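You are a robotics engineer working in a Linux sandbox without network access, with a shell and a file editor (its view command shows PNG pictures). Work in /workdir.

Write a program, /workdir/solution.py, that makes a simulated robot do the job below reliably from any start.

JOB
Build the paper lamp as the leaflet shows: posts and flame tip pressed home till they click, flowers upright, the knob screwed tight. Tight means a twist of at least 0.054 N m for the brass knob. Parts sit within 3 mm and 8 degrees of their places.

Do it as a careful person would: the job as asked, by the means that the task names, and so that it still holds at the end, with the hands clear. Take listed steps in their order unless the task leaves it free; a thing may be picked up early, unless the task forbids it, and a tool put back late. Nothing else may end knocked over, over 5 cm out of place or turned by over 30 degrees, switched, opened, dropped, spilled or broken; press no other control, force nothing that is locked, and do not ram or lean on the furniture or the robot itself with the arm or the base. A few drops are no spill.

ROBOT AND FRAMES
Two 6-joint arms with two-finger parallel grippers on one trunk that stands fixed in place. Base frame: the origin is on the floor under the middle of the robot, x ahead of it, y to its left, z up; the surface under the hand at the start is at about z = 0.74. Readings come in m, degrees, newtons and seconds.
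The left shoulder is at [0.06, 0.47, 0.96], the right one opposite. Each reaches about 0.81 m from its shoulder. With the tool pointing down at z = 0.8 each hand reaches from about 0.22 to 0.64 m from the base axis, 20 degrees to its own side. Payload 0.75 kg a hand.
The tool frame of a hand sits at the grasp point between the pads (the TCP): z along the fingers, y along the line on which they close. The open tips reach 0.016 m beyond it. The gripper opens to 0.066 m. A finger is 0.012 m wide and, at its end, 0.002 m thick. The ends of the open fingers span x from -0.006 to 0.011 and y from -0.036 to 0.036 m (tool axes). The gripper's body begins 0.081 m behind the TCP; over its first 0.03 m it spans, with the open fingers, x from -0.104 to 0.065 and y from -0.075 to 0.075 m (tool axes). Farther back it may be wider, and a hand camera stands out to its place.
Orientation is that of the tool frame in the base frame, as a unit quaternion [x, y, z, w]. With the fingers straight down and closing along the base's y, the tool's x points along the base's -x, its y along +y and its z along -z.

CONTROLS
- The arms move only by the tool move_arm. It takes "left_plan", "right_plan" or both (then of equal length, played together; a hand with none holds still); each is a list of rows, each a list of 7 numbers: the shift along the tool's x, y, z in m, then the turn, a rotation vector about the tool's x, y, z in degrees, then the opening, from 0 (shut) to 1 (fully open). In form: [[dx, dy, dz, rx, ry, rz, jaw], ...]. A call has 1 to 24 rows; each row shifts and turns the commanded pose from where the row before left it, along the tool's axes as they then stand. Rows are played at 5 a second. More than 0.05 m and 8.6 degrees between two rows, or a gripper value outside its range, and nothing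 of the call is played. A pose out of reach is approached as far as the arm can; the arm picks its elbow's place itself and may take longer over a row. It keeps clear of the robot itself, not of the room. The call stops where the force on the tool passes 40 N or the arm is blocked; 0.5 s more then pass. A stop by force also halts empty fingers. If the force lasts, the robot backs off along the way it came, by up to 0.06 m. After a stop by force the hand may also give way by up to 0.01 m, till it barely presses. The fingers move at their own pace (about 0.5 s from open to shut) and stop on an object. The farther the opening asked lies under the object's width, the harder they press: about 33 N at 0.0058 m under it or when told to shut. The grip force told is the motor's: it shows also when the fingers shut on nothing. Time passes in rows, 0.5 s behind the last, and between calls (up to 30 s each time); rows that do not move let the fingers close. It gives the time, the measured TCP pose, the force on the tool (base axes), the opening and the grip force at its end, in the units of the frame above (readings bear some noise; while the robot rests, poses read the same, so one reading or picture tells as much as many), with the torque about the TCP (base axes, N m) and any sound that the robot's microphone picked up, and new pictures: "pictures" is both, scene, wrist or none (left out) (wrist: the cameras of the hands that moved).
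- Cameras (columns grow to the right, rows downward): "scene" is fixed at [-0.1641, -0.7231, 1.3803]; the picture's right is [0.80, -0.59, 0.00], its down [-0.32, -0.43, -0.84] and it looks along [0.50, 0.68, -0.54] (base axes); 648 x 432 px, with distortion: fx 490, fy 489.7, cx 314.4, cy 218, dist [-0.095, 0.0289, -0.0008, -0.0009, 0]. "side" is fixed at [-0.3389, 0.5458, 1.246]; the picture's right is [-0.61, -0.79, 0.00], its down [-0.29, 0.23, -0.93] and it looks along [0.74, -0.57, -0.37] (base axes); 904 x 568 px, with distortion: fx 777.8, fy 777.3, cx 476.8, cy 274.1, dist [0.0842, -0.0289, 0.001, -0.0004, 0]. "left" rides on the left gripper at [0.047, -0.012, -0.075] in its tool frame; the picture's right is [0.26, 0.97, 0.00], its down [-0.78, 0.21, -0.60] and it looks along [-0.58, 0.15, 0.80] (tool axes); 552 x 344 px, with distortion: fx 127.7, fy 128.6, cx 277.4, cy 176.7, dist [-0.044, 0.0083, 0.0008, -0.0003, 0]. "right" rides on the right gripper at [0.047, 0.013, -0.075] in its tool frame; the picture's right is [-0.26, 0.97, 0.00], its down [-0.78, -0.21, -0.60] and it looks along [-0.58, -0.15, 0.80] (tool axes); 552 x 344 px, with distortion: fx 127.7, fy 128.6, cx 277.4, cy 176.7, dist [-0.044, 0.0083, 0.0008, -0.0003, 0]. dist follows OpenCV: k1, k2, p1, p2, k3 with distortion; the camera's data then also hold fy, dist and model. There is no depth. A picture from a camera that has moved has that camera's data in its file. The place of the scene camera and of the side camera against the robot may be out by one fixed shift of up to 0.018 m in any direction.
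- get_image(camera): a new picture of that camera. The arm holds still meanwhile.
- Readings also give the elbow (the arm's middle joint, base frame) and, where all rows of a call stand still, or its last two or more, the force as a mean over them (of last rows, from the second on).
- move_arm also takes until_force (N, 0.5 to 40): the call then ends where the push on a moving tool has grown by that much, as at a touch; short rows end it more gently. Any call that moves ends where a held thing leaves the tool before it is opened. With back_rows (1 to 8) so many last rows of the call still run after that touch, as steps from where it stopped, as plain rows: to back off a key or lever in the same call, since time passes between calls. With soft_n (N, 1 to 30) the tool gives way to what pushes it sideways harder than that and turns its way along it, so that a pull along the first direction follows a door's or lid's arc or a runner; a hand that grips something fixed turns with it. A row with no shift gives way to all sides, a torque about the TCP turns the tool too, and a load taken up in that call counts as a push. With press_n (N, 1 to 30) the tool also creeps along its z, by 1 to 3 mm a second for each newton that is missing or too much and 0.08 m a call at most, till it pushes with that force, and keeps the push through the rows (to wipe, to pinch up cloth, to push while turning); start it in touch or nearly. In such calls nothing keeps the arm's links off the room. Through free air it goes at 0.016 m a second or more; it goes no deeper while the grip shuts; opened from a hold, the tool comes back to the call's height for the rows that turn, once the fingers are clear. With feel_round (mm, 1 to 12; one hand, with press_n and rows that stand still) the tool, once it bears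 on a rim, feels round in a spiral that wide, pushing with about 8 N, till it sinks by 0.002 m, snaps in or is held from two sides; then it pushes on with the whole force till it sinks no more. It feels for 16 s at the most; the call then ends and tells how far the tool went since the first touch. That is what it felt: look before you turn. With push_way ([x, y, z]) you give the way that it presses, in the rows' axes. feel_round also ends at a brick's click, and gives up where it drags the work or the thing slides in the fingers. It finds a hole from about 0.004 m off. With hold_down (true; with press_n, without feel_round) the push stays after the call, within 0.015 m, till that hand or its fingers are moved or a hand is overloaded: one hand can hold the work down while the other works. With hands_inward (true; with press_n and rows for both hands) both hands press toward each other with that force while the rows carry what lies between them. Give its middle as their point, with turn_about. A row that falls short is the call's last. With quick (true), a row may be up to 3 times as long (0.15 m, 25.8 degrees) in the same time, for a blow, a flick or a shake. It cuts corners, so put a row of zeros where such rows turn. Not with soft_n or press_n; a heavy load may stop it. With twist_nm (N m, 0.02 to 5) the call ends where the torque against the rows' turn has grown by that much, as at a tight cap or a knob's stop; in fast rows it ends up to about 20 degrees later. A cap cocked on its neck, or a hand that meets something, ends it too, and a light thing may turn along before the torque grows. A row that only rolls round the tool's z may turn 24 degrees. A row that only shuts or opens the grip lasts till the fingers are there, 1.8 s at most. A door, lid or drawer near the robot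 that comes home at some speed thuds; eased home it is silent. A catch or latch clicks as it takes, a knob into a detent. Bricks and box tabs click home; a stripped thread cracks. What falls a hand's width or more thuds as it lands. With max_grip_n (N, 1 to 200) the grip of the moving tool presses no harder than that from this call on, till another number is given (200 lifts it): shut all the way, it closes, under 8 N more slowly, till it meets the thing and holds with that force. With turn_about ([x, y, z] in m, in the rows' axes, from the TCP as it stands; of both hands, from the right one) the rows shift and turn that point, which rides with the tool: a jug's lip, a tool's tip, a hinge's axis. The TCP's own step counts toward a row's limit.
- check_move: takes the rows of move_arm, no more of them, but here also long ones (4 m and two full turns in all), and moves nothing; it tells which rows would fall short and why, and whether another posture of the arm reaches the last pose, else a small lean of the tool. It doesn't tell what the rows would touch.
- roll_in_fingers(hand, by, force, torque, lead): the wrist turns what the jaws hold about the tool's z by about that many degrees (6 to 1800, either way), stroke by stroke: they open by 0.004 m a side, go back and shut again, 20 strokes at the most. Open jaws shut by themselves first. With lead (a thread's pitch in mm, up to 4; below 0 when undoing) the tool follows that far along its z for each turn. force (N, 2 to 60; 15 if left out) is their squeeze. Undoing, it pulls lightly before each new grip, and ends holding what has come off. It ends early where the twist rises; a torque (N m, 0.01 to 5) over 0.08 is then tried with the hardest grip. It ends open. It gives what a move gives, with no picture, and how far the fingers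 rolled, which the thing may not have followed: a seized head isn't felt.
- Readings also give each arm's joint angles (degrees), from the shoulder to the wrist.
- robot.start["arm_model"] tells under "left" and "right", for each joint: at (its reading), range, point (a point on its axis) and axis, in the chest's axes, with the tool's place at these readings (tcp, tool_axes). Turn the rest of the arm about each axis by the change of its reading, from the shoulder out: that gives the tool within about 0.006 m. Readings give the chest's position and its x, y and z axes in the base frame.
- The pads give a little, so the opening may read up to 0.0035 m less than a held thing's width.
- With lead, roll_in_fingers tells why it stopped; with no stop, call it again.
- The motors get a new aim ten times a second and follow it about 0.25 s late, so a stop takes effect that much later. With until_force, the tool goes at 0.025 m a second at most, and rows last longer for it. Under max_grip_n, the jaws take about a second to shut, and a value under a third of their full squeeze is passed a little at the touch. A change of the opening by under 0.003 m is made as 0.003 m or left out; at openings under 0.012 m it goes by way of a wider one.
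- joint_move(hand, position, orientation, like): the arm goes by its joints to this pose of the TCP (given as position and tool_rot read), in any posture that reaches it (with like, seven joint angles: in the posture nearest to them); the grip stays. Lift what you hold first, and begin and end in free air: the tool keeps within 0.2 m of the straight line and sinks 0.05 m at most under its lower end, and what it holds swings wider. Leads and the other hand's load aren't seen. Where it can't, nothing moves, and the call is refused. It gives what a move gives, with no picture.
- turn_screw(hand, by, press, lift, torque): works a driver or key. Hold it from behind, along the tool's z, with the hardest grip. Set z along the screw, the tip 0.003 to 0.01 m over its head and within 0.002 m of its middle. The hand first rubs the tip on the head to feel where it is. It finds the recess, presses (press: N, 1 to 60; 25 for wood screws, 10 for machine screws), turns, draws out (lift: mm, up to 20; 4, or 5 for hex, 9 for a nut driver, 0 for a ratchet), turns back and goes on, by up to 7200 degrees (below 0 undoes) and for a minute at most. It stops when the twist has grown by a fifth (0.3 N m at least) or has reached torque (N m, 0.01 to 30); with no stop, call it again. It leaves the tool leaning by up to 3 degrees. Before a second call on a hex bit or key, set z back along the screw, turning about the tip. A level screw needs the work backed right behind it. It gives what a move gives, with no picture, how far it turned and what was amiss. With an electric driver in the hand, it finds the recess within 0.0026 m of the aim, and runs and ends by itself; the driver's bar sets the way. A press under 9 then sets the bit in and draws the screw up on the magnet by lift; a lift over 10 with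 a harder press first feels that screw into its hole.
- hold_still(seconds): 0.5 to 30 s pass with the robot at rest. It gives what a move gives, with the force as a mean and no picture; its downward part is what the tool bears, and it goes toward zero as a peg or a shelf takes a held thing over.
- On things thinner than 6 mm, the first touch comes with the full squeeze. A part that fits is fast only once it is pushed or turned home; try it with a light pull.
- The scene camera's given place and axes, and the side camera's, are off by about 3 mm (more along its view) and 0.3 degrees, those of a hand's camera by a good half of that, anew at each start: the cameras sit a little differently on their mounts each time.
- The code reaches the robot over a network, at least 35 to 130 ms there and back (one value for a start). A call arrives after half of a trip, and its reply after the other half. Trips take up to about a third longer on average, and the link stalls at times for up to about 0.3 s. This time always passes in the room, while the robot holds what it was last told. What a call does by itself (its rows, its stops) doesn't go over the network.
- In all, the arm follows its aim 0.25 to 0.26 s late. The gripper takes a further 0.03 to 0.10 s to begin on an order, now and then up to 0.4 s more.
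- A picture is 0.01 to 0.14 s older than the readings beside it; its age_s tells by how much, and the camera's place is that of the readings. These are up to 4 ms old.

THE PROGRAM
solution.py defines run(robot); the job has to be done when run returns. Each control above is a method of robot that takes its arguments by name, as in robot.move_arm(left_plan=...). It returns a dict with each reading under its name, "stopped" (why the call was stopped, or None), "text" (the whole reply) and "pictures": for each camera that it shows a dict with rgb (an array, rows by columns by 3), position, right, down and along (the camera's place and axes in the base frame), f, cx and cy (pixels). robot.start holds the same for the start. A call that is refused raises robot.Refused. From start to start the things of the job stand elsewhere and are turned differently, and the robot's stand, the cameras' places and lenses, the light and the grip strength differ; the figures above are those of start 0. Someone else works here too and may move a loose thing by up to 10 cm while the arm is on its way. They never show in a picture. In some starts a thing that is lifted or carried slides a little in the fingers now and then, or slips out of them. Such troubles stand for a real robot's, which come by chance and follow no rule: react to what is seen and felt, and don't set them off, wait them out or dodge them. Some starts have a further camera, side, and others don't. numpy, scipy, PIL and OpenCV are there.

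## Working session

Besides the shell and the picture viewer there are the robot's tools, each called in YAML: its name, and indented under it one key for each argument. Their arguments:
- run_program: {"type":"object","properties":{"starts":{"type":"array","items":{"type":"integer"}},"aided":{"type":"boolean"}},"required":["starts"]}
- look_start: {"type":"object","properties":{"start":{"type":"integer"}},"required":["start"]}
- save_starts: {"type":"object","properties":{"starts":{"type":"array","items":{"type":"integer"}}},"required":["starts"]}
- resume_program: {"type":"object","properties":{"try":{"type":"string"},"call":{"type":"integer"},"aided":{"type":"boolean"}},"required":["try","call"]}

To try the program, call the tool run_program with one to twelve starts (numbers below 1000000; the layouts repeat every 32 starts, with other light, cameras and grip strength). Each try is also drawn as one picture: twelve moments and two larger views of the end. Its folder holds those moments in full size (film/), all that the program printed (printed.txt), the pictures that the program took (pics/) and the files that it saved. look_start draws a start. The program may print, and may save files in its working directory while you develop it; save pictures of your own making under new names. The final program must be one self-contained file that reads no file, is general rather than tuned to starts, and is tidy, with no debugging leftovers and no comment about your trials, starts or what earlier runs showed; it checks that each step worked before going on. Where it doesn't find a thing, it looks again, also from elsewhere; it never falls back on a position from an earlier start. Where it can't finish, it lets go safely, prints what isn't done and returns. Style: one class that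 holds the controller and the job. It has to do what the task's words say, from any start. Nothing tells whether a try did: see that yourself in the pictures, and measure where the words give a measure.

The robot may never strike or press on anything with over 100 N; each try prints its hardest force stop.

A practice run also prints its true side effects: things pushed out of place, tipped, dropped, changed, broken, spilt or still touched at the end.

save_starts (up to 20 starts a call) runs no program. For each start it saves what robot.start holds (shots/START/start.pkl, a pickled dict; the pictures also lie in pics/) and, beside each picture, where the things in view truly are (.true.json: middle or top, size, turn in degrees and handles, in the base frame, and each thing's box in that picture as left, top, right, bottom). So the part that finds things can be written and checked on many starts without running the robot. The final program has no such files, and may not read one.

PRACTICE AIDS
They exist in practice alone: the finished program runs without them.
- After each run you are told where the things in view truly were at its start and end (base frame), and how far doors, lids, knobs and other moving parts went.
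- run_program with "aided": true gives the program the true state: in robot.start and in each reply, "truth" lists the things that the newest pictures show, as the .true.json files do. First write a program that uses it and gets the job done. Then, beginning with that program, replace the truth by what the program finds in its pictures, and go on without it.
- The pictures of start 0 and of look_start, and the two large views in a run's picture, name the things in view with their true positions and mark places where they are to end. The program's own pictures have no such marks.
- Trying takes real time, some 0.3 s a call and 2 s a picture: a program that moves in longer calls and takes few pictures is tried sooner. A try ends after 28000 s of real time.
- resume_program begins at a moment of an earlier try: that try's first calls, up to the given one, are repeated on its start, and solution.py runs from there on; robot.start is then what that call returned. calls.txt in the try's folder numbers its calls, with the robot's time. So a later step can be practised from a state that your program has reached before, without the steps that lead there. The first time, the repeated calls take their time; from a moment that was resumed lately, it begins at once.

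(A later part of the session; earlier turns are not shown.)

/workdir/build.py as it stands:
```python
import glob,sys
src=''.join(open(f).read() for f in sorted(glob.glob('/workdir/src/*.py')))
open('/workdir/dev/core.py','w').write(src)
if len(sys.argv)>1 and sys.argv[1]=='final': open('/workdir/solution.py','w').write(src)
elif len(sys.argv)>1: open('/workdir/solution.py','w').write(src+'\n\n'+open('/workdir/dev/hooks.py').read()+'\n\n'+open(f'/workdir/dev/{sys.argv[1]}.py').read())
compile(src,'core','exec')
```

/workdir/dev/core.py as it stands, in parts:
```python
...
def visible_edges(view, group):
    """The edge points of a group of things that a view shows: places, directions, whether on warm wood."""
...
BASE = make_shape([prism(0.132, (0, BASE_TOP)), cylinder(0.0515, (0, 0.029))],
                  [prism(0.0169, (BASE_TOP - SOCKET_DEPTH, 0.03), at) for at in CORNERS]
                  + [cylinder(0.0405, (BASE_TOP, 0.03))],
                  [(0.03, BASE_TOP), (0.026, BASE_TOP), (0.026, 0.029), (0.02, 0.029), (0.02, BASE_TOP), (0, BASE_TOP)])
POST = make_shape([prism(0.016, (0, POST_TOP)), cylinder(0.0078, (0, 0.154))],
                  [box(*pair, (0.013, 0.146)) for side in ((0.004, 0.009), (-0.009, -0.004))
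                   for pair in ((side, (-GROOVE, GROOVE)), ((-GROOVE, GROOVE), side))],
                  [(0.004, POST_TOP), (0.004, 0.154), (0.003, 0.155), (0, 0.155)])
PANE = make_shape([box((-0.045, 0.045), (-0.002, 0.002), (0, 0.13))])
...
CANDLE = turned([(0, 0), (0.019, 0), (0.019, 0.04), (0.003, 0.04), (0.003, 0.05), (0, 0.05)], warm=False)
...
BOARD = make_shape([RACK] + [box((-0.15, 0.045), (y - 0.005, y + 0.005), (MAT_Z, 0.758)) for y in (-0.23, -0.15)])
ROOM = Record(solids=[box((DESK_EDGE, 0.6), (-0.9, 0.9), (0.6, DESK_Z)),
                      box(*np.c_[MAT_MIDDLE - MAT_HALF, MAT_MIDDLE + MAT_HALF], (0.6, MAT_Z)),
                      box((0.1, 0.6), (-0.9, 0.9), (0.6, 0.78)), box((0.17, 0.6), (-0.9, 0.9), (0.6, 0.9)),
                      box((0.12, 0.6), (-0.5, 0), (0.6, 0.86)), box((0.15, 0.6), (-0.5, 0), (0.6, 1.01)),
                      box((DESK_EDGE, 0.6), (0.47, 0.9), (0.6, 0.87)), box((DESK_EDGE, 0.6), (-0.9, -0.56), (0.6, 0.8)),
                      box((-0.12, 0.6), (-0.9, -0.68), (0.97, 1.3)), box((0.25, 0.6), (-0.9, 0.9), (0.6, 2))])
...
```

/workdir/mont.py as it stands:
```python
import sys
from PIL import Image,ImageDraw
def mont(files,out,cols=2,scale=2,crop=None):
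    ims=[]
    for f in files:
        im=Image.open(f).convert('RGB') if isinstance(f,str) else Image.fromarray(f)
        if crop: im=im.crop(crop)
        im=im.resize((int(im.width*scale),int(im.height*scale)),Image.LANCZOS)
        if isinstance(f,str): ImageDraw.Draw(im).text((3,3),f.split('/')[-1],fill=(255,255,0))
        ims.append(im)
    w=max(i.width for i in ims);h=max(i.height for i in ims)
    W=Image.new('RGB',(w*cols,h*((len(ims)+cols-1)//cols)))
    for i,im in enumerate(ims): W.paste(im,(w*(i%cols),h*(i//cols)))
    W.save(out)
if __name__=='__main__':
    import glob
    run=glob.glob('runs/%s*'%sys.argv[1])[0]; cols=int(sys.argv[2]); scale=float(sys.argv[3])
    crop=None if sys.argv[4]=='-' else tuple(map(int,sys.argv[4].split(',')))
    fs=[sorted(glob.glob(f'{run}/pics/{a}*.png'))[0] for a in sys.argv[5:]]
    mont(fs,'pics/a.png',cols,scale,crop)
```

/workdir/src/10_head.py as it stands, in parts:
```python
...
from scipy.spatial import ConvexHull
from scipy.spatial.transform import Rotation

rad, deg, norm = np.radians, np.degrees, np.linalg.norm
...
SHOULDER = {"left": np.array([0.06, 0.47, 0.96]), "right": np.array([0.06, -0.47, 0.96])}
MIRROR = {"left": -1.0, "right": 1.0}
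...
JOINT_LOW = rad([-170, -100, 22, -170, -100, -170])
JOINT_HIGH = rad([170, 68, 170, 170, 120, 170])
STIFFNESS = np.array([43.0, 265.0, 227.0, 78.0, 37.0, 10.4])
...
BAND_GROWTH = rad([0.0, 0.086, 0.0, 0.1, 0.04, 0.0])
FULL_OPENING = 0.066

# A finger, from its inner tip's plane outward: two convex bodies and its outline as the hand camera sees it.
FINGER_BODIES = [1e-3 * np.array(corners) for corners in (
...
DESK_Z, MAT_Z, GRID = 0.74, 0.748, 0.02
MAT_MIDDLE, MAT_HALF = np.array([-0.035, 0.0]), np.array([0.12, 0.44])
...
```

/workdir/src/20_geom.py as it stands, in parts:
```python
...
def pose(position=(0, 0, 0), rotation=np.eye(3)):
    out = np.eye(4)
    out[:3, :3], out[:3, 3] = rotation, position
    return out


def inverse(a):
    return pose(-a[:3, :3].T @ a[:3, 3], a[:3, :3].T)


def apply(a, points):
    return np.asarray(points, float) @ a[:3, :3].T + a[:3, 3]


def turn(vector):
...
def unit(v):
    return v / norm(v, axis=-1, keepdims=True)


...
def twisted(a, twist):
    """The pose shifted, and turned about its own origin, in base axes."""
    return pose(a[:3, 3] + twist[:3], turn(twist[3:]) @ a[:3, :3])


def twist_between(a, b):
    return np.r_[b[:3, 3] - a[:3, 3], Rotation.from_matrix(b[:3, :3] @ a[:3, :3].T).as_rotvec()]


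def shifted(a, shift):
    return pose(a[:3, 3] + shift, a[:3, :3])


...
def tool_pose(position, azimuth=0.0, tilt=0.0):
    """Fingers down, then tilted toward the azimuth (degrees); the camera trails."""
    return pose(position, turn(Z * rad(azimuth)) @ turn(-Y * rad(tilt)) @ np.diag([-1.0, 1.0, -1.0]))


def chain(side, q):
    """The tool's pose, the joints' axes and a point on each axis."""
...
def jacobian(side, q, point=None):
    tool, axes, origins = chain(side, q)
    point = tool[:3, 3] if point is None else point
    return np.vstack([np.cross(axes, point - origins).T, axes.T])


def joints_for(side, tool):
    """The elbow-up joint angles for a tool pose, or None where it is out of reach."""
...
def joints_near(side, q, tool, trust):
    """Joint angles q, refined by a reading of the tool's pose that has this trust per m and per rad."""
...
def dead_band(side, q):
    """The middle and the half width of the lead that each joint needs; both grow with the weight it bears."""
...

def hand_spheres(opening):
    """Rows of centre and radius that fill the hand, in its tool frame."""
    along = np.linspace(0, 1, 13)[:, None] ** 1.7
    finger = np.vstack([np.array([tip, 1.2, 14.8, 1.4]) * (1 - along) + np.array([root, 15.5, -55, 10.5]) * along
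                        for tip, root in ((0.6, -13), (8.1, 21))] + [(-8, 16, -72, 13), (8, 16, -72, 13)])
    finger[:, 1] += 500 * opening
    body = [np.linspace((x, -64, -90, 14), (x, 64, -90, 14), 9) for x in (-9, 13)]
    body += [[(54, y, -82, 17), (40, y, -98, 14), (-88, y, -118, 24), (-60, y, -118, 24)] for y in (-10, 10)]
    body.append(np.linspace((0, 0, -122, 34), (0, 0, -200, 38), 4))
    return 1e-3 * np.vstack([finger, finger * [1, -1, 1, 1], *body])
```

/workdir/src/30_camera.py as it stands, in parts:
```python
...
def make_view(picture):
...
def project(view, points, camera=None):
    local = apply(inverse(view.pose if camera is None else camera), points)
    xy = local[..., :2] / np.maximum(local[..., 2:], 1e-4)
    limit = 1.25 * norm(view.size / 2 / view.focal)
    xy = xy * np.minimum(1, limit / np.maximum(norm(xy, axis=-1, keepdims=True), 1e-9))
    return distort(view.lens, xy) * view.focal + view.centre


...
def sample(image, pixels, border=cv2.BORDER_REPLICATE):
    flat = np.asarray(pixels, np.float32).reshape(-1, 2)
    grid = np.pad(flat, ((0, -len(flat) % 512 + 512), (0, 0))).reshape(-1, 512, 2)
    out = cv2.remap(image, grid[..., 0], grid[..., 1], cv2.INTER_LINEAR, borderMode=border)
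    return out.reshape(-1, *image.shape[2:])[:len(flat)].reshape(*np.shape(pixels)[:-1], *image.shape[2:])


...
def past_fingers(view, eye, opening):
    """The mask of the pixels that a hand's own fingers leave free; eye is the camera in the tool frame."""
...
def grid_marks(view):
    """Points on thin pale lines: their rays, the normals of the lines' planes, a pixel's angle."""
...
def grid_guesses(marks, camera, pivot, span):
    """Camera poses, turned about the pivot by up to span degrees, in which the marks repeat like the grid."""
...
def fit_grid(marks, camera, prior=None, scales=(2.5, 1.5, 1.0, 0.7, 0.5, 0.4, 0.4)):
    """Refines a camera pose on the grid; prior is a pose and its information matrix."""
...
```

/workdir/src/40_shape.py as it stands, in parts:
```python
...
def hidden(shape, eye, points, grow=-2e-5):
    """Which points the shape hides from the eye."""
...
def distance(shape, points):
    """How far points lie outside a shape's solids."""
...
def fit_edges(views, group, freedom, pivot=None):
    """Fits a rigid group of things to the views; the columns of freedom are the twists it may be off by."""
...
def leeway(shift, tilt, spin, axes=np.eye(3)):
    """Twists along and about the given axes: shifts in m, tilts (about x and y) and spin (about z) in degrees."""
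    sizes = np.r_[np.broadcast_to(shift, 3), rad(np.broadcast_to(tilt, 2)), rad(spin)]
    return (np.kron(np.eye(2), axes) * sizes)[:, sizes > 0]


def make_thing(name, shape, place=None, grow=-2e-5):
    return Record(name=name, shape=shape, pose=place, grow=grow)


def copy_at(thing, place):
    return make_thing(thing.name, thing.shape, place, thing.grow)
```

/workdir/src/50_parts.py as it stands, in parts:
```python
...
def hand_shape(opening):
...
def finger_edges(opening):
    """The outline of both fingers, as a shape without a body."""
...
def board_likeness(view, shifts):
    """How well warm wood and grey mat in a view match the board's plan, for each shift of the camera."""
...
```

```bash
cd /workdir && cat > src/60_arm.py <<'EOF'


class Stuck(Exception):
    """A step cannot be done from here."""


class LampBuilder:
    """The controller of both arms and the job. All poses are in the board's frame."""

    def __init__(self, robot):
        self.robot, self.reply, self.random = robot, robot.start, np.random.default_rng(0)
        self.left, self.right = self.arms = [self.make_arm(side) for side in ("left", "right")]
        self.take_readings(robot.start)
        for arm in self.arms:
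            self.lose_command(arm)
        self.board, self.things = make_thing("board", BOARD, np.eye(4)), []

    def other(self, arm):
        return self.left if arm is self.right else self.right

    # Calibration: from the motors' readings to the true poses of the camera and the fingers.

    def make_arm(self, side):
        start = self.robot.start
        read = pose(start[side + "_position"], Rotation.from_quat(start[side + "_tool_rot"]).as_matrix())
        mount = inverse(read) @ make_view(start["pictures"][side]).pose
        spread = np.r_[rad([1.5, 1, 1, 3, 2, 1]), [0.003] * 3, rad([0.5] * 3), 0.03, 0.03, 0.005]
        return Record(side=side, mount=mount, eye=mount.copy(), errors=np.zeros(15), covariance=np.diag(spread ** 2),
                      anchor=None, grey=np.full(3, 128.0), masks={}, jaw=1.0, held=None, grip=None)

    @staticmethod
    def model_camera(arm, q):
        tool = chain(arm.side, q + arm.errors[:6])[0]
        return shifted(tool @ pose(arm.errors[6:9], turn(arm.errors[9:12])) @ arm.mount, arm.errors[12:])

    def model_slope(self, arm, q):
        """How the camera moves with each error: joint offsets, the tool's offset, the robot's place."""
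        tool, camera = chain(arm.side, q + arm.errors[:6])[0], self.model_camera(arm, q)
        axes, lever = tool[:3, :3], camera[:3, 3] - arm.errors[12:] - tool[:3, 3]
        slope = np.zeros((6, 15))
        slope[:, :6] = jacobian(arm.side, q + arm.errors[:6], tool[:3, 3] + lever)
        slope[:3, 6:9], slope[:3, 9:12], slope[3:, 9:12] = axes, np.cross(axes.T, lever).T, axes
        slope[:3, 12:] = np.eye(3)
        return slope

    def camera_at(self, arm, q):
        """The model's camera pose, corrected by the last sighting as far as that was near."""
        camera = self.model_camera(arm, q)
        if arm.anchor is None:
            return camera
        return twisted(camera, arm.anchor[1] * np.exp(-(norm(q - arm.anchor[0]) / 0.5) ** 2))

    def tool(self, arm, q=None):
        return self.camera_at(arm, arm.q if q is None else q) @ inverse(arm.eye)

    def solve(self, arm, tool):
        """The joint readings at which the fingers truly have this pose, or None."""
        ideal = tool @ arm.eye @ inverse(pose(arm.errors[6:9], turn(arm.errors[9:12])) @ arm.mount)
        ideal = shifted(ideal, -arm.errors[12:])
        for _ in range(2):
            q = joints_for(arm.side, ideal)
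            if q is None:
                return None
            q = q - arm.errors[:6]
            if not ((q > JOINT_LOW) & (q < JOINT_HIGH)).all():
                return None
            if arm.anchor is None or norm(q - arm.anchor[0]) > 1:
                break
            ideal = twisted(ideal, twist_between(self.tool(arm, q), tool))
        return q

    def learn(self, arm, fit):
        """Adds a true camera pose to the arm's calibration."""
        q, noise = arm.q.copy(), np.linalg.inv(fit.information + np.eye(6))
        slope, miss = self.model_slope(arm, q), twist_between(self.model_camera(arm, q), fit.pose)
        gain = arm.covariance @ slope.T @ np.linalg.inv(slope @ arm.covariance @ slope.T + MODEL_SCATTER + noise)
        arm.errors = arm.errors + gain @ miss
        arm.covariance = arm.covariance - gain @ slope @ arm.covariance + np.eye(15) * 4e-9
        miss = twist_between(self.model_camera(arm, q), fit.pose)
        arm.anchor = (q, MODEL_SCATTER @ np.linalg.solve(MODEL_SCATTER + noise, miss))

    def take_readings(self, reply):
        self.reply = reply
        for arm in self.arms:
            read = pose(reply[arm.side + "_position"], Rotation.from_quat(reply[arm.side + "_tool_rot"]).as_matrix())
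            arm.q = joints_near(arm.side, rad(np.delete(reply[arm.side + "_joint angles"], 2)), read, (1e4, 1e3))
            arm.width, arm.squeeze = reply[arm.side + "_width"], reply[arm.side + "_finger_force"]
            self.carry_along(arm)

    def carry_along(self, arm):
        if arm.held is not None:
            arm.held.pose = self.tool(arm) @ arm.grip

    # Motion: joint paths with the friction's dead band added, sent as rows.

    @staticmethod
    def lose_command(arm):
        """The robot has set the commanded pose itself: it lies somewhere near the readings."""
        arm.aim = arm.q + dead_band(arm.side, arm.q)[0]
        slope = jacobian(arm.side, arm.q, SHOULDER[arm.side])
        arm.doubt = slope @ slope.T * rad(1.0) ** 2 + np.eye(6) * 1e-5

    @staticmethod
    def track_command(arm, way, moved):
        """Corrects the commanded pose as it is kept here, from where a free move came to rest."""
        middle, half = dead_band(arm.side, arm.q)
        miss = arm.q + middle + way * moved * half - arm.aim
        slope = np.linalg.pinv(jacobian(arm.side, arm.q, SHOULDER[arm.side]))
        at_tool = np.linalg.pinv(jacobian(arm.side, arm.q))
        noise = at_tool @ MODEL_SCATTER @ at_tool.T + np.diag(np.where(moved, rad(0.06), 3 * half) ** 2)
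        arm.doubt = arm.doubt + np.diag([3e-8] * 3 + [1e-7] * 3)
        if miss @ np.linalg.solve(slope @ arm.doubt @ slope.T + noise, miss) > 40:
            arm.doubt = arm.doubt + np.diag([4e-6] * 3 + [2e-5] * 3)
        gain = arm.doubt @ slope.T @ np.linalg.inv(slope @ arm.doubt @ slope.T + noise)
        arm.aim, arm.doubt = arm.aim + slope @ gain @ miss, arm.doubt - gain @ slope @ arm.doubt

    def send(self, arm, aims, opening=None, **options):
        """Plays commanded joint angles, at least a row for each; False where the robot stopped early."""
        arm.jaw = arm.jaw if opening is None else float(np.clip(opening / FULL_OPENING, 0, 1))
        rows, last, path = [], chain(arm.side, arm.aim)[0], []
        for begin, end in zip([arm.aim, *aims], aims):
            rates = np.array([jacobian(arm.side, q) @ (end - begin) for q in np.linspace(begin, end, 4)])
            count = int(max(norm(rates[:, :3], axis=1).max() / 0.044, deg(norm(rates[:, 3:], axis=1).max()) / 7.6)) + 1
            for q in np.linspace(begin, end, count + 1)[1:]:
                here = chain(arm.side, q)[0]
                step, last = twist_between(np.eye(4), inverse(last) @ here), here
                rows.append([*map(float, step[:3]), *map(float, deg(step[3:])), arm.jaw])
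                path.append(q)
        for first in range(0, len(rows), 24):
            self.take_readings(self.robot.move_arm(**{arm.side + "_plan": rows[first:first + 24]}, **options))
            arm.aim = path[first:first + 24][-1]
            if self.reply["stopped"]:
                self.lose_command(arm)
                return False
        return True

    def follow(self, arm, path, opening=None, push=None, free=True, **options):
        """Moves through joint readings, leading each joint by its friction; push adds a force (N) at the TCP."""
        aims, last, way, travel = [], arm.q, np.zeros(6), np.zeros(6)
        for q in path:
            moving = np.abs(q - last) > rad(0.05)
            travel = np.where(moving, np.where(np.sign(q - last) == way, travel, 0) + np.abs(q - last), travel)
            way, last = np.where(moving, np.sign(q - last), way), np.where(moving, q, last)
            middle, half = dead_band(arm.side, q)
            aims.append(q + middle + way * half)
            if push is not None:
                aims[-1] += jacobian(arm.side, q)[:3].T @ push / STIFFNESS
        done = self.send(arm, aims, opening, **options)
        if done and free and push is None:
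            self.track_command(arm, way, travel > rad(0.3))
        return done

    def line(self, arm, goal, step=0.02, start=None):
        """Joint readings along the straight line to a tool pose."""
        start = self.tool(arm) if start is None else start
        twist = twist_between(start, goal)
        count = int(max(norm(twist[:3]), norm(twist[3:]) * 0.2) / step) + 1
        path = [self.solve(arm, twisted(start, twist * k / count)) for k in range(1, count + 1)]
        if any(q is None for q in path):
            raise Stuck("a pose is out of reach")
        return path

    def glide(self, arm, goal, step=0.02, **options):
        return self.follow(arm, self.line(arm, goal, step), **options)

    def settle(self, arm, goal, tolerance=0.001, tries=4, point=(0, 0, 0)):
        """Moves until the readings put a point of the tool frame within the tolerance of its goal."""
        for _ in range(tries):
            if norm(apply(self.tool(arm), point) - apply(goal, point)) < tolerance:
                return
            self.glide(arm, goal)

    def set_opening(self, arm, opening, **options):
        self.send(arm, [arm.aim], opening, **options)

    # Keeping clear of things.

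    def spheres(self, arm, q, opening):
        tool, origins = self.tool(arm, q), chain(arm.side, q + arm.errors[:6])[2] + arm.errors[12:]
        local = hand_spheres(round(opening, 3))
        if arm.held is not None:
            points = arm.held.shape.points[::max(1, len(arm.held.shape.points) // 60)]
            local = np.vstack([local, np.c_[apply(arm.grip, points), np.zeros(len(points))]])
        forearm = np.c_[np.linspace(origins[2], origins[3], 7), np.full(7, 0.04)]
        return np.vstack([np.c_[apply(tool, local[:, :3]), local[:, 3]], forearm])

    def clearance(self, arm, path, opening=None, ignore=(), alone=False):
        """For each joint reading of a path, the gap between the arm with its load and all else."""
        opening = max(arm.width, arm.jaw * FULL_OPENING) if opening is None else opening
        balls = np.array([self.spheres(arm, q, opening) for q in path])
        gaps = distance(ROOM, balls[..., :3])
        for thing in (self.board, *self.things):
            if thing.pose is not None and not any(thing is skipped for skipped in (arm.held, *ignore)):
                gaps = np.minimum(gaps, distance(thing.shape, apply(inverse(thing.pose), balls[..., :3])))
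        if not alone:
            other = self.other(arm)
            theirs = self.spheres(other, other.q, other.width)
            apart = cdist(balls[..., :3].reshape(-1, 3), theirs[:, :3]) - theirs[:, 3]
            gaps = np.minimum(gaps, apart.min(1).reshape(gaps.shape))
        return (gaps - balls[..., 3]).min(1)

    @staticmethod
    def comfort(q):
        """How far, in degrees, a posture is from a straight elbow, a straight wrist and the joints' ends."""
        return deg(min(q[2] - rad(25), q[4] - rad(12), *(JOINT_HIGH - q), *(q - JOINT_LOW)[[0, 1, 3, 5]]))

    def travel(self, arm, goal, margin=0.02):
        """Goes to joint readings by the shortest found way that keeps clear of things."""
        ends = np.array([self.tool(arm, q)[:3, 3] for q in (arm.q, goal)])
        end_gaps = self.clearance(arm, [arm.q, goal])

        def passable(begin, end):
            path = np.linspace(begin, end, int(np.abs(end - begin) @ [0.6, 0.6, 0.5, 0.2, 0.25, 0.15] / 0.025) + 2)
            away = cdist([self.tool(arm, q)[:3, 3] for q in path], ends)
            need = np.minimum(margin, (np.minimum(0.7 * end_gaps, end_gaps - 0.002) + 0.15 * away).min(1))
            return all((self.clearance(arm, path[k::3]) > need[k::3]).all() for k in range(min(3, len(path))))

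        for attempt in range(120):
            vias = [arm.q.copy(), goal.copy()]
            for via in vias:
                via[1] -= min(attempt * 0.07, 0.6) * self.random.uniform(0.5, 1)
                via += self.random.normal(size=6) * np.clip(attempt - 8, 0, 40) * 0.008
            stops = [arm.q, *(np.clip(vias, JOINT_LOW, JOINT_HIGH) if attempt else []), goal]
            if all(passable(*pair) for pair in zip(stops, stops[1:])):
                ease = goal + (stops[-2] - goal) * min(0.5, rad(2) / max(np.abs(stops[-2] - goal).max(), 1e-9))
                if not self.follow(arm, [*stops[1:-1], ease, goal]):
                    raise Stuck("the %s arm was stopped on its way: %s" % (arm.side, self.reply["stopped"]))
                return
        raise Stuck("there is no free way for the %s arm" % arm.side)

    def park(self, arm):
        q = joints_for(arm.side, tool_pose([0.24, -0.42 * MIRROR[arm.side], 1.06]))
        if np.abs(q - arm.q).max() > rad(5):
            self.travel(arm, q)
EOF
cat > src/70_see.py <<'EOF'

    # Looking.

    def snap(self, arm):
        """A picture of the hand's camera, with the pose that the calibration gives it."""
        view = make_view(self.robot.get_image(camera=arm.side)["pictures"][arm.side])
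        arm.q = joints_near(arm.side, arm.q, view.pose @ inverse(arm.mount), (1e4, 1e4))
        opening, other = round(arm.width, 3), self.other(arm)
        if opening not in arm.masks:
            arm.masks[opening] = past_fingers(view, arm.eye, opening)
        view.free, view.pose, view.grey, view.opening = arm.masks[opening], self.camera_at(arm, arm.q), arm.grey, arm.width
        view.blockers = [self.board, make_thing("hand", hand_shape(other.width), self.tool(other), 0.002)]
        return view

    def look(self, arm):
        """A picture whose pose is put right on the mat's grid, which also calibrates the arm."""
        view = self.snap(arm)
        marks, slope = grid_marks(view), self.model_slope(arm, arm.q)
        if arm.anchor is None:
            fit = self.search_grid(arm, view, marks, 8)
        else:
            weight = np.linalg.inv(slope @ arm.covariance @ slope.T + 2 * MODEL_SCATTER)
            fit = fit_grid(marks, view.pose, (view.pose, weight))
            if fit.share < 0.6:
                fit = max(fit, self.search_grid(arm, view, marks, 3), key=lambda each: each.hits)
        view.sure = fit.hits > 150 and fit.share > 0.55
        if view.sure:
            self.learn(arm, fit)
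            view.pose = self.camera_at(arm, arm.q)
            cells = np.floor((fit.points[:, :2] - MAT_MIDDLE) / GRID)
            cells, counts = np.unique(cells, axis=0, return_counts=True)
            middles = (cells[counts > 3] + 0.5) * GRID + MAT_MIDDLE
            if len(middles) > 15:
                middles = project(view, np.c_[middles, np.full(len(middles), MAT_Z)])
                view.grey = arm.grey = np.median(sample(view.soft, middles), axis=0)
        self.carry_along(arm)
        view.blockers += [copy_at(thing, thing.pose) for thing in self.things if thing.pose is not None]
        return view

    def search_grid(self, arm, view, marks, span):
        """Finds the grid from far off; at first sight the board's outline tells which cell is which."""
        fits = [fit_grid(marks, guess) for guess in grid_guesses(marks, view.pose, self.tool(arm)[:3, 3], span)]
        fit = max(fits, key=lambda each: each.hits, default=Record(hits=0, share=0.0))
        if arm.anchor is None and fit.hits:
            cells = GRID * np.array([(i, j, 0) for i in range(-3, 4) for j in range(-3, 4)])
            likeness = board_likeness(Record(**{**vars(view), "pose": fit.pose}), cells)
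            fit = fit_grid(marks, shifted(fit.pose, cells[likeness.argmax()]))
        return fit

    def viewpoint(self, arm, point, span, shun=(), margin=0.025):
        """Joint readings from which the hand's camera sees a point from this far, unlike the cameras to shun."""
        sight, found = unit(np.array([-0.26, -0.06 * MIRROR[arm.side], 1.0])), []
        for azimuth, tilt in itertools.product(range(-120, 121, 20), range(-20, 61, 15)):
            axes = tool_pose(point, azimuth, tilt)
            q = self.solve(arm, shifted(axes, -axes[:3, :3] @ (arm.eye[:3, 3] + span * sight)))
            if q is not None and self.comfort(q) > 3:
                way = axes[:3, :3] @ sight
                alike = sum(max(0.0, 1 - norm(way - unit(point - view.pose[:3, 3])) / 0.6) for view in shun)
                found.append((2 * way[2] + 2 * alike + 0.15 * norm(q - arm.q) - 0.01 * min(self.comfort(q), 25), q))
        for _, q in sorted(found, key=lambda each: each[0]):
            eye = self.camera_at(arm, q)[:3, 3]
            tall = [thing for thing in self.things if thing.pose is not None and thing is not arm.held
                    and distance(thing.shape, apply(inverse(thing.pose), point)) > 0.004]
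            if self.clearance(arm, [q])[0] > margin and not any(
                    hidden(t.shape, *np.split(apply(inverse(t.pose), [eye, point]), 2), 0.003)[0] for t in tall):
                return q
        return None

    def inspect(self, arm, point, span, shun=()):
        """A view of a point from about this far, or None where the arm cannot get one."""
        for farther in (1.0, 1.25, 1.6):
            q = self.viewpoint(arm, np.asarray(point, float), span * farther, shun)
            if q is not None:
                self.travel(arm, q)
                return self.look(arm)
        return None

    def find_board(self):
        """Places the board roughly, from the first pictures of all cameras."""
        shifts = np.array([(-x, -y, 0) for x in np.arange(0.3, 0.7, 0.02) for y in np.arange(-0.3, 0.3, 0.02)])
        likeness = 0.0
        for name, picture in self.robot.start["pictures"].items():
            view = make_view(picture)
            if name in MIRROR:
                view.free = past_fingers(view, getattr(self, name).eye, FULL_OPENING)
            likeness = likeness + board_likeness(view, shifts)
        for arm in self.arms:
            arm.errors[12:] = shifts[likeness.argmax()]

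    def calibrate(self, arm, points):
        """Looks over the arm's side of the board; the views also show where the camera sits on the hand."""
        views = []
        for point in points:
            view = self.inspect(arm, [*point, MAT_Z], 0.23 if views else 0.27, views[-1:])
            views += [view] if view and view.sure else []
        if len(views) < 2:
            raise Stuck("the %s hand's camera does not find the craft board" % arm.side)
        own = [Record(**{**vars(view), "pose": arm.eye, "free": np.ones_like(view.free), "blockers": []})
               for view in views]
        fit = fit_edges(own, [make_thing("fingers", finger_edges(arm.width), np.eye(4))], leeway(0.002, 0, 0))
        if fit.quality > 0.5:
            arm.eye, arm.masks = inverse(fit.pose) @ arm.eye, {}
        return views
EOF
python3 - <<'EOF'
s=open('/workdir/src/10_head.py').read()
s=s.replace("FULL_OPENING = 0.066\n","FULL_OPENING = 0.066\nMODEL_SCATTER = np.diag(np.r_[[0.0006] * 3, rad([0.15] * 3)] ** 2)\n").replace("from scipy.spatial.transform","from scipy.spatial.distance import cdist\nfrom scipy.spatial.transform")
open('/workdir/src/10_head.py','w').write(s)
s=open('/workdir/src/20_geom.py').read()
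s=s.replace("def hand_spheres","@functools.lru_cache(None)\ndef hand_spheres")
open('/workdir/src/20_geom.py','w').write(s)
s=open('/workdir/src/70_see.py').read()
s=s.replace("hidden(t.shape, *np.split(apply(inverse(t.pose), [eye, point]), 2), 0.003)[0] for t in tall):","hidden(t.shape, apply(inverse(t.pose), eye), apply(inverse(t.pose), [point]), 0.003)[0] for t in tall):")
open('/workdir/src/70_see.py','w').write(s)
EOF
cat > dev/hooks.py <<'EOF'
import pickle,time,sys,traceback
np.set_printoptions(precision=2,suppress=True,linewidth=200,floatmode='fixed',sign=' ')
def mmdeg(t): return np.r_[t[:3]*1000,deg(t[3:])]
_LOG=open('log.txt','w'); VIEWS=[]; J=[None]
def say(*a):
    print('[%6.1f #%d]'%(J[0].reply.get('time_s',0) if J[0] else 0,CALLS[0]),*a,file=_LOG,flush=True)
CALLS=[0]
class Spy:
    def __init__(s,r): s.r=r; s.start=r.start; s.Refused=r.Refused; s.truth=r.start.get('truth')
    def __getattr__(s,n):
        f=getattr(s.r,n)
        def g(**k):
            CALLS[0]+=1; out=f(**k)
            if out.get('truth'): s.truth=out['truth']
            known=('time_s','left_','right_','chest')
            extra=[l for l in out['text'].split('\n') if not l.startswith(known)] if n!='get_image' else []
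            if out.get('stopped') or extra: say('   !!',n,out.get('stopped'),extra)
            return out
        return g
def pack(v): return dict(rgb=v.rgb.astype(np.uint8),pose=v.pose,focal=v.focal,centre=v.centre,lens=v.lens,free=np.packbits(v.free>0.99),grey=v.grey,opening=v.opening,sure=v.sure,
    blockers=[(b.name,b.pose,b.grow) for b in v.blockers])
_look=LampBuilder.look
def look(s,arm):
    cam=s.camera_at(arm,arm.q); v=_look(s,arm); v.n=len(VIEWS)
    VIEWS.append(dict(pack(v),side=arm.side,eye=arm.eye,call=CALLS[0],truth=s.robot.truth,held=arm.held and arm.held.name,grip=arm.grip))
    say('   look',v.n,arm.side,'sure' if v.sure else 'UNSURE',mmdeg(twist_between(cam,v.pose))); return v
LampBuilder.look=look
def guarded(fn):
    def run(robot):
        j=J[0]=LampBuilder(Spy(robot))
        try: fn(j)
        except Exception: say(traceback.format_exc()); print(traceback.format_exc()[-300:])
        pickle.dump(VIEWS,open('views.pkl','wb'))
    return run
def truth(j,name): return [t for t in j.robot.truth if t['name']==name]
EOF
cat > dev/e4.py <<'EOF'
@guarded
def run(j):
    B=np.r_[truth(j,'lamp base')[0]['centre'][:2],0]; T0=list(j.robot.truth); VIEWS_B=B
    j.find_board()
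    j.things=[make_thing('base',BASE,pose([0,0,MAT_Z]))]+[make_thing('pane%d'%k,PANE,pose([0.015,0.135+0.048*k,0.75])) for k in range(4)]
    j.things+=[make_thing('post%d'%k,POST,pose([-0.125+0.048*k,-0.1115,0.766],turn(X*np.pi/2))) for k in range(4)]
    j.park(j.left)
    j.calibrate(j.right,[(-0.07,-0.1),(-0.06,-0.3),(-0.03,-0.4),(-0.02,-0.15),(-0.1,0.0)]); say('eye',j.right.eye[:3,3]*1e3,j.right.errors[12:]*1e3+B*1e3)
    j.park(j.right)
    j.calibrate(j.left,[(-0.1,0.15),(-0.1,0.33),(0.0,0.36),(-0.1,0.2),(-0.1,0.03)]); say('eye',j.left.eye[:3,3]*1e3,j.left.errors[12:]*1e3+B*1e3)
    P={n:np.array([t for t in T0 if t['name']==n][0]['centre'])-B for n in('battery candle','flame tip','brass knob','lattice lid')}
    j.things.append(make_thing('candle',CANDLE,pose(P['battery candle']-Z*0.025)))
    P['socket']=np.array([-0.05,-0.05,0.77]);P['ring']=np.array([0,0,0.777]);P['foot']=np.array([-0.077,-0.115,0.77]);P['dowel']=np.array([-0.077,-0.26,0.77]);P['pane']=np.array([0,0.18,0.88])
    last=j.left
    for n,p in sorted(P.items(),key=lambda a:-a[1][1]):
        arm=min(j.arms,key=lambda a:norm(p+B-SHOULDER[a.side]))
        if arm is not last: j.park(last); last=arm
        vs=[]
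        for k in range(3):
            v=j.inspect(arm,p,0.13,vs)
            if v: vs.append(v); VIEWS[-1]['tag']=n; say(n,norm(v.pose[:3,3]-p),deg(arm.q))
    for v in VIEWS: v['B']=B
    j.park(last)
EOF
python3 build.py e4
```

```text
(no output)
```

run_program:
  starts: [0,9]
  aided: true

```text
start 0: the program ran to its end; ended at 136 s after 80 calls; force stops 0; side effects: none; picture: runs/010_start0/film.png
truly, at the start (base frame, m): battery candle middle [0.251, 0.036, 0.77], turned -8.0 degrees; paper pane middle [0.435, 0.135, 0.815], turned 0.0 degrees; paper pane middle [0.435, 0.183, 0.815], turned 0.0 degrees; paper pane middle [0.435, 0.231, 0.815], turned 0.0 degrees; paper pane middle [0.435, 0.279, 0.815], turned 0.0 degrees; lattice lid middle [0.431, -0.398, 0.758], turned 153.0 degrees; flame tip middle [0.267, 0.219, 0.757], turned 14.0 degrees; grooved post middle [0.295, -0.189, 0.766], turned -151.0 degrees; grooved post middle [0.343, -0.189, 0.766], turned -151.0 degrees; grooved post middle [0.391, -0.189, 0.766], turned -151.0 degrees; grooved post middle [0.439, -0.189, 0.766], turned -151.0 degrees; brass knob middle [0.395, 0.351, 0.759], turned 153.0 degrees; lamp base middle [0.42, 0.0, 0.762], turned -90.0 degrees; grey craft board middle [0.385, 0.0, 0.758], turned -90.0 degrees; calculator clear button middle [0.541, 0.19, 0.756], slid to -0.0 (shut 0.0, open 0.002); calculator zero button middle [0.541, 0.163, 0.756], slid to -0.0 (shut 0.0, open 0.002)
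truly, at the end (base frame, m): battery candle middle [0.251, 0.036, 0.77], turned -8.0 degrees; paper pane middle [0.435, 0.135, 0.815], turned 0.0 degrees; paper pane middle [0.435, 0.183, 0.815], turned 0.0 degrees; paper pane middle [0.435, 0.231, 0.815], turned 0.0 degrees; paper pane middle [0.435, 0.279, 0.815], turned 0.0 degrees; lattice lid middle [0.431, -0.398, 0.758], turned 153.0 degrees; flame tip middle [0.267, 0.219, 0.757], turned 14.0 degrees; grooved post middle [0.295, -0.189, 0.766], turned -151.0 degrees; grooved post middle [0.343, -0.189, 0.766], turned -151.0 degrees; grooved post middle [0.391, -0.189, 0.766], turned -151.0 degrees; grooved post middle [0.439, -0.189, 0.766], turned -151.0 degrees; brass knob middle [0.395, 0.351, 0.759], turned 153.0 degrees; wind-up radio crank middle [0.435, 0.517, 0.839], turned to -0.0 degrees (shut 0.0, open 360.0); washers drawer middle [0.381, -0.704, 1.083], slid to 0.0 (shut 0.0, open 0.095); spares drawer middle [0.381, -0.704, 1.024], slid to 0.0 (shut 0.0, open 0.095); cells drawer middle [0.381, -0.704, 1.142], slid to -0.0 (shut 0.0, open 0.095)
truly, parts that move: calculator clear button slides from 0 (shut) to 2 (open) mm: -0 at the start, -0 to -0 on the way, -0 at the end; calculator zero button slides from 0 (shut) to 2 (open) mm: -0 at the start, -0 to -0 on the way, -0 at the end; wind-up radio crank turns from 0 (shut) to 360 (open) degrees: -0 at the start, -0 to -0 on the way, -0 at the end; wind-up radio mode switch slides from 0 (shut) to 16 (open) mm: 0 at the start, 0 to 0 on the way, 0 at the end; spares drawer slides from 0 (shut) to 95 (open) mm: 0 at the start, 0 to 0 on the way, 0 at the end; calculator equals button slides from 0 (shut) to 2 (open) mm: -0 at the start,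 -0 to -0 on the way, -0 at the end; calculator plus button slides from 0 (shut) to 2 (open) mm: -0 at the start, -0 to -0 on the way, -0 at the end; washers drawer slides from 0 (shut) to 95 (open) mm: 0 at the start, 0 to 0 on the way, 0 at the end

start 9: the program ran to its end; ended at 144 s after 79 calls; force stops 0; side effects: none; picture: runs/010_start9/film.png
truly, at the start (base frame, m): battery candle middle [0.399, 0.042, 0.769], turned 95.0 degrees; paper pane middle [0.585, 0.185, 0.815], turned 0.0 degrees; paper pane middle [0.585, 0.233, 0.815], turned 0.0 degrees; paper pane middle [0.585, 0.281, 0.815], turned 0.0 degrees; paper pane middle [0.585, 0.329, 0.815], turned 0.0 degrees; lattice lid middle [0.48, -0.348, 0.758], turned -92.0 degrees; flame tip middle [0.586, 0.155, 0.757], turned -15.0 degrees; grooved post middle [0.445, -0.139, 0.766], turned -146.0 degrees; grooved post middle [0.493, -0.139, 0.766], turned -146.0 degrees; grooved post middle [0.541, -0.139, 0.766], turned -146.0 degrees; grooved post middle [0.589, -0.139, 0.766], turned -146.0 degrees; brass knob middle [0.403, 0.22, 0.751], turned -145.0 degrees; lamp base middle [0.57, 0.05, 0.762], turned -90.0 degrees; grey craft board middle [0.535, 0.05, 0.758], turned -90.0 degrees; right pencil drawer middle [0.592, -0.038, 0.652], slid to 0.0 (shut 0.0, open 0.3); calculator clear button middle [0.691, 0.24, 0.756], slid to -0.0 (shut 0.0, open 0.002)
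truly, at the end (base frame, m): battery candle middle [0.399, 0.042, 0.769], turned 95.0 degrees; paper pane middle [0.585, 0.185, 0.815], turned 0.0 degrees; paper pane middle [0.585, 0.233, 0.815], turned 0.0 degrees; paper pane middle [0.585, 0.281, 0.815], turned 0.0 degrees; paper pane middle [0.585, 0.329, 0.815], turned 0.0 degrees; lattice lid middle [0.48, -0.348, 0.758], turned -92.0 degrees; flame tip middle [0.586, 0.155, 0.757], turned -15.0 degrees; grooved post middle [0.445, -0.139, 0.766], turned -146.0 degrees; grooved post middle [0.493, -0.139, 0.766], turned -146.0 degrees; grooved post middle [0.541, -0.139, 0.766], turned -146.0 degrees; grooved post middle [0.589, -0.139, 0.766], turned -146.0 degrees; brass knob middle [0.403, 0.22, 0.751], turned -145.0 degrees; washers drawer middle [0.531, -0.654, 1.083], slid to 0.0 (shut 0.0, open 0.095); spares drawer middle [0.531, -0.654, 1.024], slid to 0.0 (shut 0.0, open 0.095); cells drawer middle [0.531, -0.654, 1.142], slid to -0.0 (shut 0.0, open 0.095); bunch of keys middle [0.473, 0.6, 0.743], turned -1.0 degrees
truly, parts that move: right pencil drawer slides from 0 (shut) to 300 (open) mm: 0 at the start, 0 to 0 on the way, 0 at the end; calculator clear button slides from 0 (shut) to 2 (open) mm: -0 at the start, -0 to -0 on the way, -0 at the end; top desk drawer slides from 0 (shut) to 364 (open) mm: 0 at the start, 0 to 0 on the way, 0 at the end; spares drawer slides from 0 (shut) to 95 (open) mm: 0 at the start, 0 to 0 on the way, 0 at the end; calculator plus button slides from 0 (shut) to 2 (open) mm: -0 at the start, -0 to -0 on the way, -0 at the end; washers drawer slides from 0 (shut) to 95 (open) mm: 0 at the start, 0 to 0 on the way, 0 at the end; cells drawer slides from 0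 (shut) to 95 (open) mm: -0 at the start, -0 to -0 on the way, -0 at the end; calculator equals button slides from 0 (shut) to 2 (open) mm: -0 at the start, -0 to -0 on the way, -0 at the end
```

```bash
cd /workdir && cut -c1-130 runs/010_start9/log.txt | head -40; grep -E "eye|UNS|!!|Error" runs/010_start0/log.txt; cat > dev/dv.py <<'EOF'
import pickle,numpy as np,sys,glob,json,time
sys.path.insert(0,'/workdir/dev');sys.path.insert(0,'/workdir')
from core import *
import core
from mont import mont
np.set_printoptions(precision=2,suppress=True,linewidth=200,floatmode='fixed',sign=' ')
def mmdeg(t): return np.r_[t[:3]*1000,deg(t[3:])]
def shape_of(n):
    n=n.rstrip('0123456789 ').split()[-1].upper()
    return getattr(core,n,None)
def load(run):
    out=[]
    for i,d in enumerate(pickle.load(open(glob.glob(f'/workdir/runs/{run}*')[0]+'/views.pkl','rb'))):
        v=Record(**d); v.rgb=d['rgb'].astype(np.float32); v.soft=cv2.GaussianBlur(v.rgb,(0,0),0.6)+14; v.size=np.array(v.rgb.shape[1::-1])
        v.free=np.unpackbits(d['free']).reshape(v.rgb.shape[:2]).astype(np.float32); v.n=i
        v.blockers=[make_thing(n,hand_shape(0.066) if n=='hand' else shape_of(n),p,g) for n,p,g in d['blockers']]
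        v.tag=d.get('tag'); out.append(v)
    return out
def draw(v,groups=(),centre=None,half=(70,50),scale=4,mask=False,gamma=0.7):
    """crop around 3D centre, overlay edges"""
    c=v.size/2 if centre is None else project(v,np.array(centre,float)); 
    if centre is None: half=(v.size[0]//2,v.size[1]//2)
    o=np.round(c-half).astype(int)
    M=np.array([[scale,0,(0.5-o[0])*scale-.5],[0,scale,(0.5-o[1])*scale-.5]],float)
    src=255*(v.rgb/255)**gamma
    if mask: src=src*(0.6+0.4*v.free[...,None])+(1-v.free[...,None])*[0,0,60]
    im=cv2.warpAffine(src,M,(int(2*half[0]*scale),int(2*half[1]*scale)),flags=cv2.INTER_CUBIC).clip(0,255).astype(np.uint8)
    for g,col in zip(groups,[(255,0,0),(0,255,0),(0,255,255),(255,0,255)]*5):
        P=visible_edges(v,g)[0] if isinstance(g,list) else g
        for p in project(v,P)@M[:,:2].T+M[:,2]: cv2.circle(im,tuple(np.round(p).astype(int)),1 if scale>=4 else 0,col,-1)
    cv2.putText(im,str(v.n),(3,14),0,0.5,(255,255,0))
    return im
EOF
cat > dev/t23.py <<'EOF'
from dv import *
V=load('010_start0'); print([(v.n,v.tag) for v in V])
mont([draw(v,scale=1,mask=True)[:270] for v in V[:12]],'pics/a.png',3,1)
EOF
python3 dev/t23.py
```

```text
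[   0.0 #1]    !! move_arm None ["left joints allow a turn about the tool's z of: [190.0, -150.0]"]
[   3.0 #2]    !! move_arm None ["right joints allow a turn about the tool's z of: [60.0, -280.0]"]
[   6.0 #3]    look 0 right sure [-8.33 -7.79 -1.07 -1.06 -0.45  1.23]
[   6.0 #4]    !! move_arm None ["right joints allow a turn about the tool's z of: [90.0, -260.0]"]
[   8.4 #5]    look 1 right sure [-1.83 -0.23 -0.20 -0.19 -0.08 -0.08]
[   8.4 #6]    !! move_arm None ["right joints allow a turn about the tool's z of: [200.0, -140.0]"]
[  12.9 #7]    look 2 right sure [-3.37  0.65 -0.37  0.37 -0.10  0.12]
[  12.9 #8]    !! move_arm None ["right joints allow a turn about the tool's z of: [290.0, -60.0]"]
[  16.3 #9]    look 3 right sure [-1.12  1.25  0.46 -0.25 -0.15  0.10]
[  16.3 #10]    !! move_arm None ["right joints allow a turn about the tool's z of: [220.0, -130.0]"]
[  18.9 #11]    look 4 right sure [-0.07 -0.40 -0.24  0.29  0.22  0.10]
[  18.9 #11] eye [ 47.48  11.69 -76.30] [ 1.14  0.50  0.49]
[  18.9 #12]    !! move_arm None ["right joints allow a turn about the tool's z of: [160.0, -190.0]"]
[  22.7 #13]    !! move_arm None ["left joints allow a turn about the tool's z of: [190.0, -160.0]"]
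[  25.4 #14]    look 5 left sure [-17.05 -19.26  -8.01   2.64  -7.06  -4.66]
[  25.4 #15]    !! move_arm None ["left joints allow a turn about the tool's z of: [160.0, -180.0]"]
[  27.7 #16]    look 6 left sure [-2.25 -0.03  0.78 -0.16  0.21 -0.00]
[  27.7 #17]    !! move_arm None ["left joints allow a turn about the tool's z of: [240.0, -100.0]"]
[  31.6 #18]    look 7 left sure [-0.83  1.98  0.21 -0.23 -0.09 -0.04]
[  31.6 #19]    !! move_arm None ["left joints allow a turn about the tool's z of: [240.0, -110.0]"]
[  34.7 #20]    look 8 left sure [ 0.84  0.93 -0.43 -0.05  0.01  0.10]
[  34.7 #21]    !! move_arm None ["left joints allow a turn about the tool's z of: [290.0, -50.0]"]
[  36.8 #22]    look 9 left sure [ 0.45  0.48 -1.38  0.21  0.01  0.00]
[  36.8 #22] eye [ 47.42 -13.03 -73.44] [-13.44  -7.05  -1.69]
[  36.8 #23]    !! move_arm None ["left joints allow a turn about the tool's z of: [290.0, -50.0]"]
[  38.7 #24]    look 10 left sure [-0.14 -0.51  0.59  0.08 -0.07 -0.19]
[  38.7 #24] pane 0.1276565321597443 [  19.06   44.06   47.25   10.89   90.37  122.78]
[  38.7 #25]    !! move_arm None ["left joints allow a turn about the tool's z of: [160.0, -190.0]"]
[  43.6 #26]    look 11 left sure [ 0.18 -0.30  0.11  0.01  0.06 -0.16]
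[  43.6 #26] pane 0.13063793364226303 [ 21.10  42.32  49.71   9.01  82.39 -15.78]
[  43.6 #27]    !! move_arm None ["left joints allow a turn about the tool's z of: [250.0, -90.0]"]
[  47.2 #28]    look 12 left sure [-0.25 -0.06 -0.32 -0.10 -0.04 -0.15]
[  47.2 #28] pane 0.12973402559269928 [ 31.02  38.86  59.15 -18.22  79.07  79.09]
[  47.2 #29]    !! move_arm None ["left joints allow a turn about the tool's z of: [240.0, -100.0]"]
[  50.2 #30]    look 13 left sure [ 0.27  1.39 -0.06 -0.24  0.08  0.20]
[  50.2 #30] brass knob 0.12805482024669645 [ 27.56  30.35  98.75  12.33  56.61  67.49]
[  50.2 #31]    !! move_arm None ["left joints allow a turn about the tool's z of: [100.0, -250.0]"]
[  55.1 #32]    look 14 left sure [-0.11  0.94 -0.19 -0.18  0.08  0.04]
[  55.1 #32] brass knob 0.12885700022112903 [ 28.84  28.49 101.89  19.22  50.20 -76.40]
[  55.1 #33]    !! move_arm None ["left joints allow a turn about the tool's z of: [160.0, -190.0]"]
[   0.0 #1]    !! move_arm None ["left joints allow a turn about the tool's z of: [190.0, -160.0]"]
[   2.9 #2]    !! move_arm None ["right joints allow a turn about the tool's z of: [110.0, -230.0]"]
[   4.7 #4]    !! move_arm None ["right joints allow a turn about the tool's z of: [120.0, -220.0]"]
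[   6.9 #6]    !! move_arm None ["right joints allow a turn about the tool's z of: [180.0, -160.0]"]
[   9.8 #8]    !! move_arm None ["right joints allow a turn about the tool's z of: [280.0, -60.0]"]
[  13.6 #10]    !! move_arm None ["right joints allow a turn about the tool's z of: [230.0, -120.0]"]
[  16.0 #11] eye [ 45.98  12.71 -71.30] [-1.20 -3.04 -1.29]
[  16.0 #12]    !! move_arm None ["right joints allow a turn about the tool's z of: [160.0, -190.0]"]
[  20.3 #13]    !! move_arm None ["left joints allow a turn about the tool's z of: [180.0, -160.0]"]
[  23.2 #15]    !! move_arm None ["left joints allow a turn about the tool's z of: [200.0, -140.0]"]
[  26.7 #17]    !! move_arm None ["left joints allow a turn about the tool's z of: [70.0, -270.0]"]
[  31.0 #19]    !! move_arm None ["left joints allow a turn about the tool's z of: [100.0, -240.0]"]
[  33.9 #21]    !! move_arm None ["left joints allow a turn about the tool's z of: [170.0, -170.0]"]
[  36.5 #22] eye [ 47.64 -11.15 -76.57] [ 5.19 -2.03  2.97]
[  36.5 #23]    !! move_arm None ["left joints allow a turn about the tool's z of: [100.0, -250.0]"]
[  41.3 #25]    !! move_arm None ["left joints allow a turn about the tool's z of: [60.0, -290.0]"]
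[  43.7 #27]    !! move_arm None ["left joints allow a turn about the tool's z of: [120.0, -230.0]"]
[  46.4 #29]    !! move_arm None ["left joints allow a turn about the tool's z of: [110.0, -230.0]"]
[  50.5 #31]    !! move_arm None ["left joints allow a turn about the tool's z of: [300.0, -50.0]"]
[  56.1 #32]    !! move_arm None ["left joints allow a turn about the tool's z of: [300.0, -40.0]"]
[  56.9 #34]    !! move_arm None ["left joints allow a turn about the tool's z of: [40.0, -30.0]"]
[  59.6 #36]    !! move_arm None ["left joints allow a turn about the tool's z of: [290.0, -50.0]"]
[  64.4 #38]    !! move_arm None ["left joints allow a turn about the tool's z of: [280.0, -70.0]"]
[  66.8 #40]    !! move_arm None ["left joints allow a turn about the tool's z of: [230.0, -110.0]"]
[  69.6 #42]    !! move_arm None ["left joints allow a turn about the tool's z of: [230.0, -110.0]"]
[  72.3 #44]    !! move_arm None ["left joints allow a turn about the tool's z of: [110.0, -230.0]"]
[  76.7 #46]    !! move_arm None ["left joints allow a turn about the tool's z of: [230.0, -110.0]"]
[  80.4 #48]    !! move_arm None ["left joints allow a turn about the tool's z of: [300.0, -40.0]"]
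[  84.8 #50]    !! move_arm None ["left joints allow a turn about the tool's z of: [250.0, -100.0]"]
[  88.2 #52]    !! move_arm None ["left joints allow a turn about the tool's z of: [140.0, -200.0]"]
[  91.6 #54]    !! move_arm None ["left joints allow a turn about the tool's z of: [190.0, -160.0]"]
[  95.6 #55]    !! move_arm None ["right joints allow a turn about the tool's z of: [80.0, -260.0]"]
[  99.0 #57]    !! move_arm None ["right joints allow a turn about the tool's z of: [90.0, -250.0]"]
[ 101.5 #59]    !! move_arm None ["right joints allow a turn about the tool's z of: [140.0, -200.0]"]
[ 104.0 #61]    !! move_arm None ["right joints allow a turn about the tool's z of: [140.0, -200.0]"]
[ 106.0 #63]    !! move_arm None ["right joints allow a turn about the tool's z of: [250.0, -90.0]"]
[ 109.8 #65]    !! move_arm None ["right joints allow a turn about the tool's z of: [200.0, -150.0]"]
[ 112.5 #67]    !! move_arm None ["right joints allow a turn about the tool's z of: [190.0, -150.0]"]
[ 114.5 #69]    !! move_arm None ["right joints allow a turn about the tool's z of: [280.0, -60.0]"]
[ 117.1 #71]    !! move_arm None ["right joints allow a turn about the tool's z of: [70.0, -270.0]"]
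[ 122.7 #72]    !! move_arm None ["right joints allow a turn about the tool's z of: [20.0, -320.0]"]
[ 124.5 #74]    !! move_arm None ["right joints allow a turn about the tool's z of: [50.0, -300.0]"]
[ 126.3 #76]    !! move_arm None ["right joints allow a turn about the tool's z of: [60.0, -290.0]"]
[ 129.1 #78]    !! move_arm None ["right joints allow a turn about the tool's z of: [210.0, -130.0]"]
[ 133.1 #80]    !! move_arm None ["right joints allow a turn about the tool's z of: [160.0, -190.0]"]
[(0, None), (1, None), (2, None), (3, None), (4, None), (5, None), (6, None), (7, None), (8, None), (9, None), (10, 'brass knob'), (11, 'brass knob'), (12, 'brass knob'), (13, 'flame tip'), (14, 'flame tip'), (15, 'flame tip'), (16, 'pane'), (17, 'pane'), (18, 'pane'), (19, 'battery candle'), (20, 'battery candle'), (21, 'battery candle'), (22, 'ring'), (23, 'ring'), (24, 'ring'), (25, 'socket'), (26, 'socket'), (27, 'socket'), (28, 'foot'), (29, 'foot'), (30, 'foot'), (31, 'dowel'), (32, 'dowel'), (33, 'dowel'), (34, 'lattice lid'), (35, 'lattice lid'), (36, 'lattice lid')]
```

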